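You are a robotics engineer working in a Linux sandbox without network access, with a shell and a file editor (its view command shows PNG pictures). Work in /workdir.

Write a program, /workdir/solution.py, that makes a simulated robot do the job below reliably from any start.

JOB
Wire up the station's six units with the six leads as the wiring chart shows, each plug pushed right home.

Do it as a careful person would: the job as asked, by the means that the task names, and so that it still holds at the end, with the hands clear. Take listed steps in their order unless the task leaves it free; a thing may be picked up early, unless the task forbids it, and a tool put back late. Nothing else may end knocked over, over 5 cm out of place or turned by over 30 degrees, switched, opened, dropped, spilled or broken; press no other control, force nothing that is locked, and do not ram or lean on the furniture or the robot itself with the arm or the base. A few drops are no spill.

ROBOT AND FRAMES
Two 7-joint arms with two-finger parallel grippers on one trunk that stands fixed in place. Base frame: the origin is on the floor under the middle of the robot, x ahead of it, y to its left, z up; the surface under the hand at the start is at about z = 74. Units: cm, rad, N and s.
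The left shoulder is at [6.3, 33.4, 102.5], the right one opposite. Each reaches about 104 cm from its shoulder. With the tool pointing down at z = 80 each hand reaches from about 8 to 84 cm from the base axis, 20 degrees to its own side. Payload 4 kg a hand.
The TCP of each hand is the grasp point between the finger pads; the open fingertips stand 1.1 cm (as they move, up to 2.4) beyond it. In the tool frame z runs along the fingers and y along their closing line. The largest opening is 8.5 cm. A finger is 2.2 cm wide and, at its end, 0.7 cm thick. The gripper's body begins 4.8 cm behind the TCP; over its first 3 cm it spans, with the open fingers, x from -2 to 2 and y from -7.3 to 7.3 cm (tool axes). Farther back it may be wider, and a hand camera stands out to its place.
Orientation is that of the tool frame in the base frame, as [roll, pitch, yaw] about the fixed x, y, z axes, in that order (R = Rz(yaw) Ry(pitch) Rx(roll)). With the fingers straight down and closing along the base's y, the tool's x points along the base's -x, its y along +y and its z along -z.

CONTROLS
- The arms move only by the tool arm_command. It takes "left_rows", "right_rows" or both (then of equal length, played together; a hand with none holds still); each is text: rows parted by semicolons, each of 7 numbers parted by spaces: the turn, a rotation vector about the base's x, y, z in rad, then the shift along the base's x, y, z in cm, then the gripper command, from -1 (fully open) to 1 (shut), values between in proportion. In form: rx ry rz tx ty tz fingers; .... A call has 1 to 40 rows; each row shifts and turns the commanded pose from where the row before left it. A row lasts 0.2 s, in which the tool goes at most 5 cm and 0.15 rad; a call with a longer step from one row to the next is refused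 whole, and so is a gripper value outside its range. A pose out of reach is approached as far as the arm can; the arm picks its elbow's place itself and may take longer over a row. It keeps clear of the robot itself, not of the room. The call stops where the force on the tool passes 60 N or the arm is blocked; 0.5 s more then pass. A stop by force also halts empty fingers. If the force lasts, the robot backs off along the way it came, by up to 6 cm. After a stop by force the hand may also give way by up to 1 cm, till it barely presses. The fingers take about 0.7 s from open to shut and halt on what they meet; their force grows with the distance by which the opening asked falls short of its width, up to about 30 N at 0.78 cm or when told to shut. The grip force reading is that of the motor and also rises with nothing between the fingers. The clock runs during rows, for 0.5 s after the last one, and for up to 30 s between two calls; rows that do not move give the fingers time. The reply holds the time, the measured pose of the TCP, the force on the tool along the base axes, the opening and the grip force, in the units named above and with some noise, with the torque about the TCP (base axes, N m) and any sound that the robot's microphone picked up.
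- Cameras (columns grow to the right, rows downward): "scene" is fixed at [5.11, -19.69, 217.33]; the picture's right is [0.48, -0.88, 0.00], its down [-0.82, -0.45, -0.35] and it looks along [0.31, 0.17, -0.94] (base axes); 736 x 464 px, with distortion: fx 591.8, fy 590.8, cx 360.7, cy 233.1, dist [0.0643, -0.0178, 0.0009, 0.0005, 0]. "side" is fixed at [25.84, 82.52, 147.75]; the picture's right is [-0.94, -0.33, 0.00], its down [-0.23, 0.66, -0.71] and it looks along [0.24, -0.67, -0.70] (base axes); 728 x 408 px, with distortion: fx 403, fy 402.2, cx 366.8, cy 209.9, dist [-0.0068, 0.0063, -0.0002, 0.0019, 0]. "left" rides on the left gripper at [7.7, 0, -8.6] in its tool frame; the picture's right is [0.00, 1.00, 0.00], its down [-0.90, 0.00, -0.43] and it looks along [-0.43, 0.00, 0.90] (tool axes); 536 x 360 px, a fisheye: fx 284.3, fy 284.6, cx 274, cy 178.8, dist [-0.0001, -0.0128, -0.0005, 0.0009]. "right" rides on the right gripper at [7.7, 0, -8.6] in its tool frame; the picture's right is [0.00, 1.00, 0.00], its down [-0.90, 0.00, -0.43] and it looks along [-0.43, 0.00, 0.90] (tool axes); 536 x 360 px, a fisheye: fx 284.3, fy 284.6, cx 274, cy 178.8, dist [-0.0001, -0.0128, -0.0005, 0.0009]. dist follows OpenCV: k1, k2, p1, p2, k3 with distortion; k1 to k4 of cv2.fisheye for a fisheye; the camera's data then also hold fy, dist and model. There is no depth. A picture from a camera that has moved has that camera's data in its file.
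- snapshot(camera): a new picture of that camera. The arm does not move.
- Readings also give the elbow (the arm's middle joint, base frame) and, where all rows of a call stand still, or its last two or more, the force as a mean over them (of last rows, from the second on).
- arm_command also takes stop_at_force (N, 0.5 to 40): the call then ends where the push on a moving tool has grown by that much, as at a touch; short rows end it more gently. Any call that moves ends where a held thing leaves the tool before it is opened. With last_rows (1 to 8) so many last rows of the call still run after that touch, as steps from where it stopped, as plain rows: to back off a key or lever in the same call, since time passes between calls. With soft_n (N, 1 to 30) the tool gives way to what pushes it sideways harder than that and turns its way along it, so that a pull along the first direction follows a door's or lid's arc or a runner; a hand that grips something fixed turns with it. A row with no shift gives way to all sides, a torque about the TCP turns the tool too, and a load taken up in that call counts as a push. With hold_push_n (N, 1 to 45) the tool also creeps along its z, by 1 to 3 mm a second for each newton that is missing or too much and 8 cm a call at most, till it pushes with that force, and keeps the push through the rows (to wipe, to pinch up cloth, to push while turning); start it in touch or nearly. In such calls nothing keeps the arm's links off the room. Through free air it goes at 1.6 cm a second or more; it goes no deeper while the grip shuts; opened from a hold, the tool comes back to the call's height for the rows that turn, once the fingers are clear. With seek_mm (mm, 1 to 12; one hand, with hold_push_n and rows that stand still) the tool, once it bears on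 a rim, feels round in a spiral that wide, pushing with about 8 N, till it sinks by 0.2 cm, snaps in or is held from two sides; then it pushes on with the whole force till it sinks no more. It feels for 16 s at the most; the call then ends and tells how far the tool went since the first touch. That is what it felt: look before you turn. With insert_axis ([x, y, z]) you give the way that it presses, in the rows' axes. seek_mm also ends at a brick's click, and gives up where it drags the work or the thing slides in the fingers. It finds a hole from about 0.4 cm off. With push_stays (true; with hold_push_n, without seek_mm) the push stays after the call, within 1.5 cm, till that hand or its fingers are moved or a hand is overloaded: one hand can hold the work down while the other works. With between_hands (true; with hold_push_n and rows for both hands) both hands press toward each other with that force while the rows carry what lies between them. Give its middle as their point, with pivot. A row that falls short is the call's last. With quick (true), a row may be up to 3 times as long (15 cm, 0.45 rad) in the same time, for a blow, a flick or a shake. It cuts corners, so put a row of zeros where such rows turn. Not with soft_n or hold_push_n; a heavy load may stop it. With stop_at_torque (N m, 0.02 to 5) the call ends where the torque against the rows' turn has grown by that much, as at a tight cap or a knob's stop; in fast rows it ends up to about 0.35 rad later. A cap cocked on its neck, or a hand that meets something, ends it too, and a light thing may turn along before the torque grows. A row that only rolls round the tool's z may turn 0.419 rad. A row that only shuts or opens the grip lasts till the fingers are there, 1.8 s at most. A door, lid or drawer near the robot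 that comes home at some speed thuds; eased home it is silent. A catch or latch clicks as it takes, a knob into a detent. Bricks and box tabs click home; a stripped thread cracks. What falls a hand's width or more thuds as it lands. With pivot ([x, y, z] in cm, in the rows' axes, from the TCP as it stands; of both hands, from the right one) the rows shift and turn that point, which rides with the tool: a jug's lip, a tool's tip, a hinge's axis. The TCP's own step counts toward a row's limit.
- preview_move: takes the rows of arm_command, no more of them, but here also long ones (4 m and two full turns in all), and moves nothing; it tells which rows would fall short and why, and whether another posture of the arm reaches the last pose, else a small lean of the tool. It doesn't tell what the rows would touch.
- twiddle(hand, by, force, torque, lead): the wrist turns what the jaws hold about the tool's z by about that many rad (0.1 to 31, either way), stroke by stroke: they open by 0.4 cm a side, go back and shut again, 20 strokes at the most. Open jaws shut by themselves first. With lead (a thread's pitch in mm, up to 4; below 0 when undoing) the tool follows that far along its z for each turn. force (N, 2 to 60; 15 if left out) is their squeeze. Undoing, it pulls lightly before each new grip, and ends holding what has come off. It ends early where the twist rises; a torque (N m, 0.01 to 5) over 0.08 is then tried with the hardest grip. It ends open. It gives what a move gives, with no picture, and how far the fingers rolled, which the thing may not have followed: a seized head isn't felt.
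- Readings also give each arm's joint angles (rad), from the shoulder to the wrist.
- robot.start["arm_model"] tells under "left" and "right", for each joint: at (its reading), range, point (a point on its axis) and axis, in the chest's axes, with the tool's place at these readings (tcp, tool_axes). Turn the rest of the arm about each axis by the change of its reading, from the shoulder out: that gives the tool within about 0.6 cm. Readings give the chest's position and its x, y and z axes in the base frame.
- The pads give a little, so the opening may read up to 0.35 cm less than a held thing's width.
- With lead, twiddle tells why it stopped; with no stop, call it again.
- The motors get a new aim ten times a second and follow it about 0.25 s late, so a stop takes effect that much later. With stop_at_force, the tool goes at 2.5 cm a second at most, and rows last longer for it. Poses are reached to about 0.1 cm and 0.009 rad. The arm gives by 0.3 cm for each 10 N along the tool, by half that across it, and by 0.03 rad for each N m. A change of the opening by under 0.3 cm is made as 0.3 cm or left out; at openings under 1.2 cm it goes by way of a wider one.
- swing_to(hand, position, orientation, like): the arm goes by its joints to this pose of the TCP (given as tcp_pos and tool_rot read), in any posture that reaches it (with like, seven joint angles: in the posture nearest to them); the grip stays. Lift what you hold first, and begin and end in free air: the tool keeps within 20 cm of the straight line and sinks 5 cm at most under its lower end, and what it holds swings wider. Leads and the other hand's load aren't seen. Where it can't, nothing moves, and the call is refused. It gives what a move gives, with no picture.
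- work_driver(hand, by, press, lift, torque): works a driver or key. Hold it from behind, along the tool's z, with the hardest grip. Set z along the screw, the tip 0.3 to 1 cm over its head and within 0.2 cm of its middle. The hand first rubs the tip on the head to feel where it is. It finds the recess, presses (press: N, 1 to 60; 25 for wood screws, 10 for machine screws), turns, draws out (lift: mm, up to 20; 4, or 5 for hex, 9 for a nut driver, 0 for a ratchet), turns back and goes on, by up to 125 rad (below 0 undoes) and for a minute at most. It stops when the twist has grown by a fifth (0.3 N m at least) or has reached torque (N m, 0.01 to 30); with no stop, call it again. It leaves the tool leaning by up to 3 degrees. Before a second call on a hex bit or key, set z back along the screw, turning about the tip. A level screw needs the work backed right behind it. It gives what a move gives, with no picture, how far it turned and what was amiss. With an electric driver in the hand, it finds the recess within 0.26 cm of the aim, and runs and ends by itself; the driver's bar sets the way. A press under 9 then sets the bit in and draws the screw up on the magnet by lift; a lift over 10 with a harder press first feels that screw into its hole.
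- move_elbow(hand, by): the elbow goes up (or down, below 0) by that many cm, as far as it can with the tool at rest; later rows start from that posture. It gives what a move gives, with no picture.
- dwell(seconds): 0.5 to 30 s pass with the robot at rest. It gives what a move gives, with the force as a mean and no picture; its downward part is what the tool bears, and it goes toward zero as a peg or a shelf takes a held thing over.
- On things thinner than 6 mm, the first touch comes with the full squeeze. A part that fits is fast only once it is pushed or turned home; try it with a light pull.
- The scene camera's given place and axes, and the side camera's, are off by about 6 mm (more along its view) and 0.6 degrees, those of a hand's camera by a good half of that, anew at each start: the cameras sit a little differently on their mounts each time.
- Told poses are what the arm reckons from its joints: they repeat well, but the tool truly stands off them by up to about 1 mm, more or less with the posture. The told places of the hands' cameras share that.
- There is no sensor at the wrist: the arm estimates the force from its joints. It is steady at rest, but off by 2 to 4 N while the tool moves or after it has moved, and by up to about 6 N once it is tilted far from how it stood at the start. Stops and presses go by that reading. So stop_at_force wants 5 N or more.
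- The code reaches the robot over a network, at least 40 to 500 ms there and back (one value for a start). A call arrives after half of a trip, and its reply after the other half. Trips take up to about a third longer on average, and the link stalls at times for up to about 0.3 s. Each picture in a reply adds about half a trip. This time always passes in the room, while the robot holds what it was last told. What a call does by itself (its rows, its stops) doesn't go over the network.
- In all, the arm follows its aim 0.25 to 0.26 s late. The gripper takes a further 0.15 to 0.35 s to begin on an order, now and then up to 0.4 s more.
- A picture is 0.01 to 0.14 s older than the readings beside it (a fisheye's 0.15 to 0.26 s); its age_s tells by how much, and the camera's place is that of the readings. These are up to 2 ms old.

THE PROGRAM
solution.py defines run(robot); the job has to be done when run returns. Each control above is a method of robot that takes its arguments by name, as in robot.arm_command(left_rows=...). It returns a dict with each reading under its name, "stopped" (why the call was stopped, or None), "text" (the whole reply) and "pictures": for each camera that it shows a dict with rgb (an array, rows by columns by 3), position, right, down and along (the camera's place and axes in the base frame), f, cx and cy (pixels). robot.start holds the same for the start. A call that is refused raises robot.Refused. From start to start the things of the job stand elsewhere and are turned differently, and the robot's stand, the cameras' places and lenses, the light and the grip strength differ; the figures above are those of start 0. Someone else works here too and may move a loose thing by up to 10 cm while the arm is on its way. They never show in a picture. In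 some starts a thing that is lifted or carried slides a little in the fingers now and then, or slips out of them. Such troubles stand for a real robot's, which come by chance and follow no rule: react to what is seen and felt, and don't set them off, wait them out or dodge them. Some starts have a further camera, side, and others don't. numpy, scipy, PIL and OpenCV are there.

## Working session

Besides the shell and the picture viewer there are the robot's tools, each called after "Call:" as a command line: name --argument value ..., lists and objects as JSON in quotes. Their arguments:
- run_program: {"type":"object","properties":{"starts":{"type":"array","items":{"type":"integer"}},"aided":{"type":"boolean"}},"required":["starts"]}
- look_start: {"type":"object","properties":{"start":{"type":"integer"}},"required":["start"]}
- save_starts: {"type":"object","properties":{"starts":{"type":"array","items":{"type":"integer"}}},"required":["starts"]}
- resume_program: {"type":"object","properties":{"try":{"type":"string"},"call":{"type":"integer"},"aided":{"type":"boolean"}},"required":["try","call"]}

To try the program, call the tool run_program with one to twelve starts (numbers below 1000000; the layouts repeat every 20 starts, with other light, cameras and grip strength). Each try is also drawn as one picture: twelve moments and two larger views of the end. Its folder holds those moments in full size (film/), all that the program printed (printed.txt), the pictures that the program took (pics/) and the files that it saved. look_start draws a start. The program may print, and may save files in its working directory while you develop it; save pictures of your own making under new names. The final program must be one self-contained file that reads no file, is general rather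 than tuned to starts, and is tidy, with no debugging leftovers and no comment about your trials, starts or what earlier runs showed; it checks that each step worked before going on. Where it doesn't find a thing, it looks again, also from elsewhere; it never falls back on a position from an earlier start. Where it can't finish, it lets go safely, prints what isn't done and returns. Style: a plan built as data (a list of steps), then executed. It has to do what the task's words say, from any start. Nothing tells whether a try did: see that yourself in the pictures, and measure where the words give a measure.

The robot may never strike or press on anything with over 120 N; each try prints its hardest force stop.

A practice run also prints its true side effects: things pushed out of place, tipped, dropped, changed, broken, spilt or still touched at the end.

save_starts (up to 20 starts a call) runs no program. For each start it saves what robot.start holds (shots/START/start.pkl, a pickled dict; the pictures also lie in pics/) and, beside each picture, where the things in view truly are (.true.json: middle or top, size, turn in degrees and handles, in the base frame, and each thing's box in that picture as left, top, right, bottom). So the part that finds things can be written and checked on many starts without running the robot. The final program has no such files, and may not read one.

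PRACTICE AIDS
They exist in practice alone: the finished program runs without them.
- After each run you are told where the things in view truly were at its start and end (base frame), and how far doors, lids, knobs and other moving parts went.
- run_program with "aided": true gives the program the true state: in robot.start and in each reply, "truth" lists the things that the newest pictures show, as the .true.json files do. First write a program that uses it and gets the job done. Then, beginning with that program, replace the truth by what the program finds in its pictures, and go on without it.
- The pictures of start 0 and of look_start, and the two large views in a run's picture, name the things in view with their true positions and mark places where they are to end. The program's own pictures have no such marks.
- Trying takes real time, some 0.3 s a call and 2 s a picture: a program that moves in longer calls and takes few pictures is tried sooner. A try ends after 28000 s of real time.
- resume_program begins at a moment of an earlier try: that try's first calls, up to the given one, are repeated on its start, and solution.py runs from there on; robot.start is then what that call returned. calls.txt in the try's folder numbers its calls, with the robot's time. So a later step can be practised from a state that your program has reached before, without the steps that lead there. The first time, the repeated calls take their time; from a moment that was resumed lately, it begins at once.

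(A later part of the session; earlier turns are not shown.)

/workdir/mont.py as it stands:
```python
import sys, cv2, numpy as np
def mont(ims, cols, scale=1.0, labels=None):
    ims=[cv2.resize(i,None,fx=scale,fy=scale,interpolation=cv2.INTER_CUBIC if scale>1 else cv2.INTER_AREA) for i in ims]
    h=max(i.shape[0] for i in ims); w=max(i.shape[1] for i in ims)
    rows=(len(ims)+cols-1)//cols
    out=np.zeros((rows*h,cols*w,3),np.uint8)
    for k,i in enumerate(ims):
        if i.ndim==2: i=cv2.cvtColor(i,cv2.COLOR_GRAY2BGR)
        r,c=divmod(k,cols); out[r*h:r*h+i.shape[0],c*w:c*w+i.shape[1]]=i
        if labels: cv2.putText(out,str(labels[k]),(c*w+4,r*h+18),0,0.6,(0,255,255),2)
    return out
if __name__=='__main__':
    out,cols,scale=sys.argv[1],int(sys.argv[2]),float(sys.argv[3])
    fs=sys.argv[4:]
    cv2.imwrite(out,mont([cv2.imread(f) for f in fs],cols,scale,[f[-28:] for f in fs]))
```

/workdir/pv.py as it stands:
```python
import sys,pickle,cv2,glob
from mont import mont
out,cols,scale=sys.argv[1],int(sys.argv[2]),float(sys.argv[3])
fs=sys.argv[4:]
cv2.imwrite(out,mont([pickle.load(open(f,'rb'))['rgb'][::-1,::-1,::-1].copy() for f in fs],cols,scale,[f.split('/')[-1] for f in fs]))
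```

```bash
cd /workdir && grep -n "seated\|SETBACK\|pressed" /tmp/231.txt | tail -62 | cut -c1-150
```

```text
250:216  seated ('STOP LAMP', 'IN') 0.90 [0.12 0.01 0. ]
257:223  seated ('DRIVER', 'STOP') 0.89 [ 0.11 -0.01 0. ]
270:234  seated ('SUPPLY', '12 V') 0.94 [ 0.27 -0.06 0. ]
279:241  seated ('INTERFACE', 'DC') 0.93 [0.26 0.03 0. ]
280:242  seated ('CAMERA', 'NET') 0.95 [0.16 0.02 0. ]
281:243  seated ('SWITCH', '1') 0.94 [0.17 0.01 0. ]
282:244  seated ('INTERFACE', 'NET') 0.93 [0.15 0.14 0. ]
283:245  seated ('SUPPLY', '12 V') 0.94 [ 0.23 -0.02 0. ]
284:246  seated ('INTERFACE', 'DC') 0.92 [0.26 0.07 0. ]
285:247  seated ('INTERFACE', 'TOOL') 0.94 [0.17 0.04 0. ]
286:248  seated ('DRIVER', 'DATA') 0.94 [ 0.13 -0.04 0. ]
287:249  seated ('SUPPLY', '24 V') 0.94 [ 0.24 -0. 0. ]
288:250  seated ('DRIVER', 'DC') 0.93 [0.2 0.01 0. ]
289:251  seated ('DRIVER', 'STOP') 0.90 [0.14 0.04 0. ]
290:252  seated ('STOP LAMP', 'IN') 0.90 [ 0.14 -0. 0. ]
296: SETBACK Setback('the plug does not lie flat')
308: SETBACK Setback('the plug does not lie flat')
323: SETBACK Setback('the plug does not lie flat')
343:298  seated ('SWITCH', '3') 0.94 [0.1 0. 0. ]
344:299  seated ('CAMERA', 'NET') 0.95 [0.27 0.04 0. ]
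345:300  seated ('SWITCH', '1') 0.94 [ 0.18 -0. 0. ]
346:301  seated ('SWITCH', '3') 0.94 [0.09 0.06 0. ]
347:302  seated ('INTERFACE', 'NET') 0.00 [0. 0. 0.]
348:303  seated ('INTERFACE', 'NET') 0.00 [0. 0. 0.]
349:304  seated ('INTERFACE', 'NET') 0.00 [0. 0. 0.]
350:305  seated ('SUPPLY', '12 V') 0.00 [0. 0. 0.]
351:306  seated ('SUPPLY', '12 V') 0.00 [0. 0. 0.]
352:307  seated ('SUPPLY', '12 V') 0.00 [0. 0. 0.]
353:308  seated ('INTERFACE', 'DC') 0.00 [0. 0. 0.]
354:309  seated ('INTERFACE', 'DC') 0.00 [0. 0. 0.]
355:310  seated ('INTERFACE', 'DC') 0.00 [0. 0. 0.]
356:311  seated ('INTERFACE', 'TOOL') 0.00 [0. 0. 0.]
357:312  seated ('INTERFACE', 'TOOL') 0.00 [0. 0. 0.]
358:313  seated ('INTERFACE', 'TOOL') 0.00 [0. 0. 0.]
359:314  seated ('DRIVER', 'DATA') 0.00 [0. 0. 0.]
360:315  seated ('DRIVER', 'DATA') 0.00 [0. 0. 0.]
361:316  seated ('DRIVER', 'DATA') 0.00 [0. 0. 0.]
362:317  seated ('SUPPLY', '24 V') 0.00 [0. 0. 0.]
363:318  seated ('SUPPLY', '24 V') 0.00 [0. 0. 0.]
364:319  seated ('SUPPLY', '24 V') 0.00 [0. 0. 0.]
365:320  seated ('DRIVER', 'DC') 0.00 [0. 0. 0.]
366:321  seated ('DRIVER', 'DC') 0.00 [0. 0. 0.]
367:322  seated ('DRIVER', 'DC') 0.00 [0. 0. 0.]
368:323  seated ('DRIVER', 'STOP') 0.00 [0. 0. 0.]
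369:324  seated ('DRIVER', 'STOP') 0.00 [0. 0. 0.]
370:325  seated ('DRIVER', 'STOP') 0.00 [0. 0. 0.]
371:326  seated ('STOP LAMP', 'IN') 0.00 [0. 0. 0.]
372:327  seated ('STOP LAMP', 'IN') 0.00 [0. 0. 0.]
373:328  seated ('STOP LAMP', 'IN') 0.00 [0. 0. 0.]
375:339  SETBACK Setback('the plug is not where it was')
384:353 354  seated ('SWITCH', '1') 0.94 [0.16 0.07 0. ]
385:355  seated ('CAMERA', 'NET') 0.95 [ 0.17 -0.05 0. ]
389: pressed False
390:357  seated ('CAMERA', 'NET') 0.95 [0.16 0.01 0. ]
391:358  seated ('SWITCH', '3') 0.94 [0.11 0.05 0. ]
398:365  seated ('INTERFACE', 'NET') 0.93 [0.2 0.08 0. ]
400:370  SETBACK Setback('the plug is not where it was')
402:379  SETBACK Setback('the plug is not where it was')
404:386  SETBACK Setback('the plug is not where it was')
406:391  SETBACK Setback('the plug is not where it was')
408:396  SETBACK Setback('the plug is not where it was')
417: SETBACK Setback('the lead caught on something')
```

```bash
cd /workdir && n=$(grep -n "p302_" runs/036_start231/trace.txt | cut -d: -f1); sed -n "$((n-6)),$((n+12))p" runs/036_start231/trace.txt | cut -c1-420; python3 pv.py v.png 3 0.8 runs/036_start231/p301* runs/036_start231/p302* runs/036_start231/p303* runs/036_start231/p305* runs/036_start231/p317* runs/036_start231/p326*
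```

```text
t=1905.2 left n=7 d=[-0.0, -0.0, 0.7, -4.51, -5.41, -0.0] o=8.50  -> [68.11, 10.98, 90.4] [-3.141, -0.002, -1.737] F [-0.7, 1.3, -0.9] T [-0.22, -0.01, 0.06] w 8.52 gf 0.2 J [0.1, 1.1, -0.7, 0.7, -2.6, -1.5, -2.0] []
t=1905.2 right n=7 d=[0.0, 0.0, -0.0, 0.0, 0.0, 0.0] o=8.50  -> [25.84, -61.67, 106.59] [-3.138, 0.035, 3.133] F [0.3, 0.1, -1.2] T [-0.13, 0.12, -0.14] w 8.52 gf 0.0 J [-1.8, 0.2, -1.0, 1.7, -3.0, -1.3, 0.8] []
   picture p301_left_seated.pkl
  seated ('SWITCH', '3') 0.94 [0.09 0.06 0.  ] 
t=1909.6 left n=14 d=[0.0, 0.0, -1.4, -28.09, 41.03, 13.63] o=8.50  -> [40.03, 52.07, 103.97] [-3.142, -0.002, 3.14] F [-1.1, 0.6, -0.9] T [-0.13, -0.07, 0.06] w 8.52 gf 0.1 J [-1.4, 0.6, -1.4, 1.6, -2.6, -1.5, -0.1] []
t=1909.6 right n=14 d=[-0.0, 0.0, -1.4, 28.16, 38.8, -13.62] o=8.50  -> [54.09, -22.91, 92.92] [-3.14, 0.033, 1.737] F [-2.4, 0.1, 0.0] T [-0.19, -0.52, -0.11] w 8.52 gf 0.1 J [-0.2, 0.6, -0.6, 1.5, -2.7, -1.2, -2.0] []
   picture p302_right_seated.pkl
  seated ('INTERFACE', 'NET') 0.00 [0. 0. 0.] 
t=1911.0 left n=2 d=[-0.0, -0.0, -0.0, 0.0, 0.0, -0.0] o=8.50  -> [40.05, 52.05, 103.98] [3.14, -0.002, 3.14] F [-1.0, 1.1, 0.1] T [-0.19, -0.09, 0.05] w 8.52 gf 0.1 J [-1.4, 0.6, -1.4, 1.6, -2.6, -1.5, -0.1] []
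t=1911.0 right n=2 d=[0.0, -0.0, -0.0, 0.49, 3.5, 1.0] o=8.50  -> [54.49, -19.4, 93.94] [-3.14, 0.033, 1.737] F [-1.1, 0.1, -0.7] T [-0.12, -0.39, -0.09] w 8.52 gf 0.0 J [-0.1, 0.6, -0.6, 1.4, -2.7, -1.2, -2.0] []
   picture p303_right_seated.pkl
  seated ('INTERFACE', 'NET') 0.00 [0. 0. 0.] 
t=1913.3 left n=3 d=[-0.0, -0.0, -0.0, 0.0, 0.0, 0.0] o=8.50  -> [40.07, 52.02, 103.98] [3.14, -0.002, 3.14] F [-1.1, 0.8, 0.7] T [-0.22, -0.08, 0.13] w 8.52 gf 0.1 J [-1.4, 0.6, -1.4, 1.6, -2.6, -1.5, -0.1] []
t=1913.3 right n=3 d=[0.0, -0.0, -0.0, 0.02, -7.0, 0.0] o=8.50  -> [54.59, -26.38, 93.96] [-3.14, 0.033, 1.737] F [-1.3, -0.9, 0.2] T [0.19, -0.08, -0.16] w 8.52 gf 0.0 J [-0.2, 0.6, -0.7, 1.5, -2.7, -1.2, -1.9] []
   picture p304_right_seated.pkl
  seated ('INTERFACE', 'NET') 0.00 [0. 0. 0.] 
t=1917.8 left n=18 d=[-0.0, 0.0, 0.0, 0.0, 0.0, 0.0] o=8.50  -> [40.07, 52.02, 103.98] [3.14, -0.002, 3.14] F [-1.2, 0.9, 0.8] T [-0.21, -0.08, 0.13] w 8.52 gf 0.2 J [-1.4, 0.6, -1.4, 1.6, -2.6, -1.5, -0.1] []
t=1917.8 right n=18 d=[-0.0, 0.0, 2.1, 3.89, -2.12, -1.01] o=8.50  -> [58.57, -28.4, 92.9] [3.14, 0.035, -2.451] F [-1.2, 1.4, -2.3] T [-0.25, -0.02, -0.3] w 8.52 gf 0.0 J [-0.5, 0.9, -1.1, 1.4, -2.3, -1.3, 0.0] []
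   picture p305_right_seated.pkl
```

View /workdir/v.png

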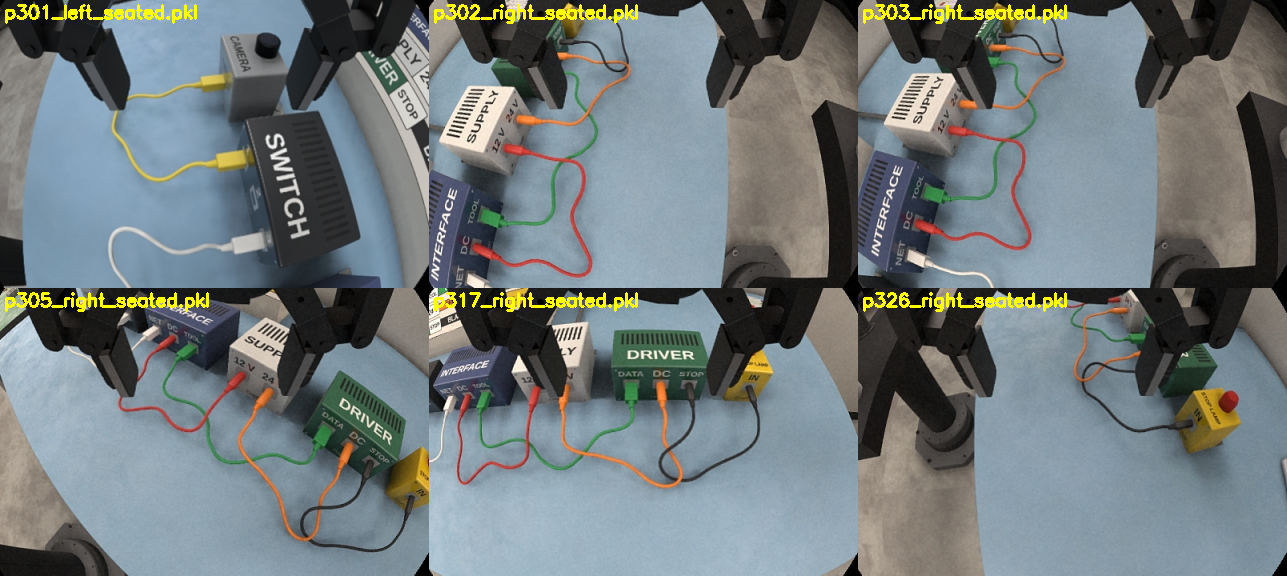

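```bash
cd /workdir && ls && wc -l src/*
```

```text
base.py
build.py
crop.py
cs.py
cs2.py
e1.py
e10.py
e11.py
e12.py
e13.py
e14.py
e15.py
e2.py
e3.py
e4.py
e5.py
e8.py
ed.py
endv.py
fm.py
lay.txt
mkres.py
mont.py
mp.py
o1.txt
o2.txt
old
p1.py
pics
pv.py
q1.py
rows.pkl
runs
shots
sol.py
solution.py
src
st.py
start0
t1.py
t10.py
t11.py
t12.py
t13.py
t14.py
t15.py
t2.py
t20.py
t21.py
t22.py
t23.py
t24.py
t25.py
t26.py
t27.py
t28.py
t29.py
t3.py
t30.py
t31.py
t32.py
t33.py
t34.py
t35.py
t4.py
t5.py
t6.py
t7.py
t8.py
t9.py
tr.py
v
v.png
v1.png
v2.png
  101 src/a_head.py
   67 src/b_view.py
  115 src/c_station.py
  139 src/d_arms.py
  274 src/e_plugs.py
  159 src/f_grasps.py
  709 src/g_job.py
   26 src/z_dev.py
 1590 total
```

```bash
cd /workdir && cat src/a_head.py src/d_arms.py
```

```text
"""Wires up the station: six leads, twelve plugs, found and checked with the hand cameras.

The wiring chart is the table CHART. make_plan() turns it into a list of steps, run() executes them.
Lengths are in cm, angles in rad. The station's own frame has its origin on the table below the middle
of the units' front faces, x into the units, y to the left and z up.
"""
import contextlib
import functools
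import itertools
import math
from collections import namedtuple

import cv2
import numpy as np
from scipy import ndimage
from scipy.optimize import least_squares, minimize
from scipy.spatial.distance import cdist
from scipy.spatial.transform import Rotation

# ---------------------------------------------------------------- the job and its parts

CHART = {
    "yellow": (("CAMERA", "NET"), ("SWITCH", "1")),
    "white": (("SWITCH", "3"), ("INTERFACE", "NET")),
    "red": (("SUPPLY", "12 V"), ("INTERFACE", "DC")),
    "green": (("INTERFACE", "TOOL"), ("DRIVER", "DATA")),
    "orange": (("SUPPLY", "24 V"), ("DRIVER", "DC")),
    "black": (("DRIVER", "STOP"), ("STOP LAMP", "IN")),
}

# A plug's body, its nose (length, width, height) and the mouth of its socket (width, height).
Kind = namedtuple("Kind", "round length width height nose mouth")
NET = Kind(False, 2.8, 1.5, 1.4, (1.1, 1.17, 0.8), (1.35, 1.0))
DATA = Kind(False, 3.0, 1.7, 1.1, (0.8, 1.2, 0.45), (1.4, 0.65))
POWER = Kind(True, 3.1, 1.2, 1.2, (0.8, 0.55, 0.55), (0.7, 0.7))
JACK = Kind(True, 2.7, 1.1, 1.1, (1.35, 0.35, 0.35), (0.5, 0.5))
KINDS = {"yellow": NET, "white": NET, "red": POWER, "green": DATA, "orange": POWER, "black": JACK}
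COLOURS = list(KINDS)
SLEEVE = 1.1  # length of the strain relief behind a plug's body
CORD = 0.4  # thickness of a cord
CORD_LENGTH = 27.0

# A unit's middle (y), width, depth, height, the height of a lens or lamp on it, and its colour.
Unit = namedtuple("Unit", "y width depth height knob colour")
UNITS = {
    "CAMERA": Unit(38.0, 7.0, 6.0, 8.5, 2.2, (0.95, 0.95, 0.95)),
    "SWITCH": Unit(24.0, 13.0, 7.5, 7.5, 0.0, (0.35, 0.35, 0.37)),
    "INTERFACE": Unit(6.5, 14.0, 8.0, 8.0, 0.0, (0.4, 0.45, 0.8)),
    "SUPPLY": Unit(-9.5, 10.0, 10.0, 8.0, 0.0, (1.3, 1.3, 1.28)),
    "DRIVER": Unit(-25.0, 13.0, 8.0, 7.5, 0.0, (0.3, 0.65, 0.45)),
    "STOP LAMP": Unit(-38.5, 6.0, 6.0, 7.5, 2.6, (1.3, 1.1, 0.35)),
}
# Each socket's kind and its place (y) from the middle of its unit.
SOCKETS = {
    ("CAMERA", "NET"): (NET, 0.0),
    ("SWITCH", "1"): (NET, 4.0), ("SWITCH", "2"): (NET, 0.0), ("SWITCH", "3"): (NET, -4.0),
    ("INTERFACE", "NET"): (NET, 4.3), ("INTERFACE", "DC"): (POWER, 0.0), ("INTERFACE", "TOOL"): (DATA, -4.3),
    ("SUPPLY", "12 V"): (POWER, 2.3), ("SUPPLY", "24 V"): (POWER, -2.3),
    ("DRIVER", "DATA"): (DATA, 4.0), ("DRIVER", "DC"): (POWER, 0.0), ("DRIVER", "STOP"): (JACK, -4.0),
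    ("STOP LAMP", "IN"): (JACK, 0.0),
}
SOCKET_HEIGHT = 4.0
ROW_END = 42.7  # from the middle of the row to the outer feet
TABLE_EDGE = -30.0  # the table's front edge, from the units' faces
TABLE_Z = 74.0  # the table's rough height; the true one is measured
TABLE_COLOUR = np.array([0.82, 1.0, 1.12], np.float32)  # colours are taken relative to the table's

HANDS = ("left", "right")
SIDE = {"left": 1, "right": -1}
X, Y, Z = np.eye(3)


class Setback(Exception):
    """Something did not work out; the step can be tried again. sort tells which remedy suits."""

    def __init__(self, message, sort="missed"):
        super().__init__(message)
        self.sort = sort


def turn(axis, angle):
    return Rotation.from_rotvec(np.asarray(axis, float) * angle).as_matrix()


def tool_axes(yaw, tilt, lean=0.0):
    """Fingers down, hand camera behind them; tilt swings the fingers forward, lean to the left."""
    return turn(Z, yaw) @ turn(X, lean) @ turn(Y, -tilt) @ np.diag([-1.0, 1.0, -1.0])


def yaw_of(axes):
    return math.atan2(-axes[1, 0], -axes[0, 0])


def wrap(angle):
    return (angle + math.pi) % math.tau - math.pi


def ahead(yaw):
    return np.array([math.cos(yaw), math.sin(yaw), 0.0])


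# ---------------------------------------------------------------- the arms

FULL_OPENING = 8.5
TOUCH = 7  # N, the force that ends a careful move
CAMERA = np.array([7.6, 0.0, -8.6])  # the hand camera's place in the tool's frame
WRIST = 31.0  # from the TCP back to the wrist's centre
# With the wrist turned over like this, the last joint is in the middle of its range when the hand faces ahead.
POSTURE = [-0.7, 0.35, -0.95, 1.6, -2.85, -1.3, -0.3]


class Arms:
    """Moves the hands through poses (place, axes), and keeps track of what they were last told."""

    def __init__(self, robot):
        self.robot, self.reply, self.sounds = robot, robot.start, ""
        self.aim = {hand: self.pose(hand) for hand in HANDS}
        self.opening = {hand: FULL_OPENING for hand in HANDS}
        self.mount = {hand: np.zeros(6) for hand in HANDS}
        chest, axes = np.array(self.reply["chest position"]), np.array(self.reply["chest axes"])
        self.shoulder = {hand: chest + self.reply["arm_model"][hand]["point"][1] @ axes for hand in HANDS}

    def pose(self, hand):
        return (np.array(self.reply[hand + "_tcp_pos"], float),
                Rotation.from_euler("xyz", self.reply[hand + "_tool_rot"]).as_matrix())

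    def width(self, hand):
        return self.reply[hand + "_grip_width"]

    def listen(self, reply):
        self.sounds += " ".join(line for line in reply["text"].splitlines() if line.startswith("heard"))
        return reply

    def heard(self, sound):
        """Whether this sound has come since it was last asked for."""
        came, self.sounds = sound in self.sounds, self.sounds.replace(sound, "")
        return came

    def in_posture(self, hand):
        joints = self.reply[hand + "_joint angles"]
        return joints[5] < 0 and abs(joints[6]) < 2.0

    def reach_to_spare(self, hand, pose):
        distance = np.linalg.norm(pose[0] - WRIST * pose[1][:, 2] - self.shoulder[hand])
        return min(distance - 25.0, 72.5 - distance)

    def can_follow(self, hand, *poses):
        rows = self.text(hand, self.rows(hand, poses, 100.0, 0.5))
        return "fall short" not in self.listen(self.robot.preview_move(**{hand + "_rows": rows}))["text"]

    def swing(self, hand, place):
        """Goes to the working posture, fingers down and facing ahead."""
        self.reply = self.robot.swing_to(hand=hand, position=[float(value) for value in place],
                                         orientation=[math.pi, 0.0, math.pi], like=POSTURE)
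        self.aim[hand] = self.pose(hand)

    def rows(self, hand, poses, step=4.0, spin=0.13):
        """Rows that lead through the poses. A wide turn goes by way of facing ahead, within the wrist's range."""
        path, rows = [self.aim[hand]], []
        for place, axes in poses:
            yaws = yaw_of(path[-1][1]), yaw_of(axes)
            if abs(yaws[0] - yaws[1]) > 2.8:
                path.append(((path[-1][0] + place) / 2, tool_axes(np.mean(yaws), 0.1)))
            path.append((place, axes))
        for (place, axes), (next_place, next_axes) in zip(path, path[1:]):
            shift, twist = next_place - place, Rotation.from_matrix(next_axes @ axes.T).as_rotvec()
            count = max(1, math.ceil(max(np.linalg.norm(shift) / step, np.linalg.norm(twist) / spin)))
            rows += [np.concatenate([twist, shift]) / count] * count
        return rows

    def text(self, hand, rows):
        fingers = 1 - 2 * self.opening[hand] / FULL_OPENING
        return "; ".join(" ".join("%.5f" % value for value in (*row, fingers)) for row in rows)

    def send(self, rows, **options):
        """Plays the rows of one or both hands. Returns why they were stopped, or None."""
        count = max(map(len, rows.values()))
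        rows = {hand: list(part) + [np.zeros(6)] * (count - len(part)) for hand, part in rows.items()}
        for first in range(0, count, 40):
            parts = {hand: part[first:first + 40] for hand, part in rows.items()}
            self.reply = self.listen(self.robot.arm_command(
                **{hand + "_rows": self.text(hand, part) for hand, part in parts.items()}, **options))
            trace(self, parts, options)  # DEV
            for hand, part in parts.items():
                place, axes = self.aim[hand]
                for row in part:
                    place, axes = place + row[3:], Rotation.from_rotvec(row[:3]).as_matrix() @ axes
                astray = hand + " hand out of reach" in self.reply["text"]
                self.aim[hand] = self.pose(hand) if self.reply["stopped"] or astray else (place, axes)
            if self.reply["stopped"]:
                return self.reply["stopped"]
        return None

    def move(self, hand, *poses, step=4.0, spin=0.13, **options):
        return self.send({hand: self.rows(hand, poses, step, spin)}, **options)

    def creep(self, hand, *poses, step=0.5):
        """Moves until something resists. Returns whether it did.

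        The force reading jumps when the arm sets off, so a touch counts once it has come twice at one place.
        """
        for pose in poses:
            touches = []
            while self.move(hand, pose, step=step, stop_at_force=TOUCH):
                touches.append(self.pose(hand)[0])
                again = len(touches) > 1 and np.linalg.norm(touches[-1] - touches[-2]) < 0.7
                if again or len(touches) > 2 or "as was asked" not in self.reply["text"]:
                    return True
        return False

    def reach(self, hand, pose, step=2.0):
        """Goes to a pose in free air, and makes up for what the hand then stands off it."""
        for _ in range(3):
            stopped = self.send({hand: self.rows(hand, [pose], step) + [np.zeros(6)]})
            place, axes = self.pose(hand)
            if np.linalg.norm(place - pose[0]) < 0.12 and Rotation.from_matrix(axes @ pose[1].T).magnitude() < 0.02:
                return
            self.aim[hand] = place, axes
            if stopped:
                break
        if np.linalg.norm(place - pose[0]) > 0.25:
            raise Setback("the %s hand does not get there" % hand)

    def rest(self, hand, rows=1, **options):
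        return self.send({hand: [np.zeros(6)] * rows}, **options)

    def grip(self, hand, opening):
        self.opening[hand] = opening
        return self.rest(hand)

    def look(self, hand):
        picture = self.listen(self.robot.snapshot(camera=hand))
        keep(self, hand, picture)  # DEV
        return View(picture["pictures"][hand], self.mount[hand])


def camera_pose(place, yaw, tilt):
    """The hand's pose that brings its camera to this place."""
    axes = tool_axes(yaw, tilt)
    return place - axes @ CAMERA, axes
```

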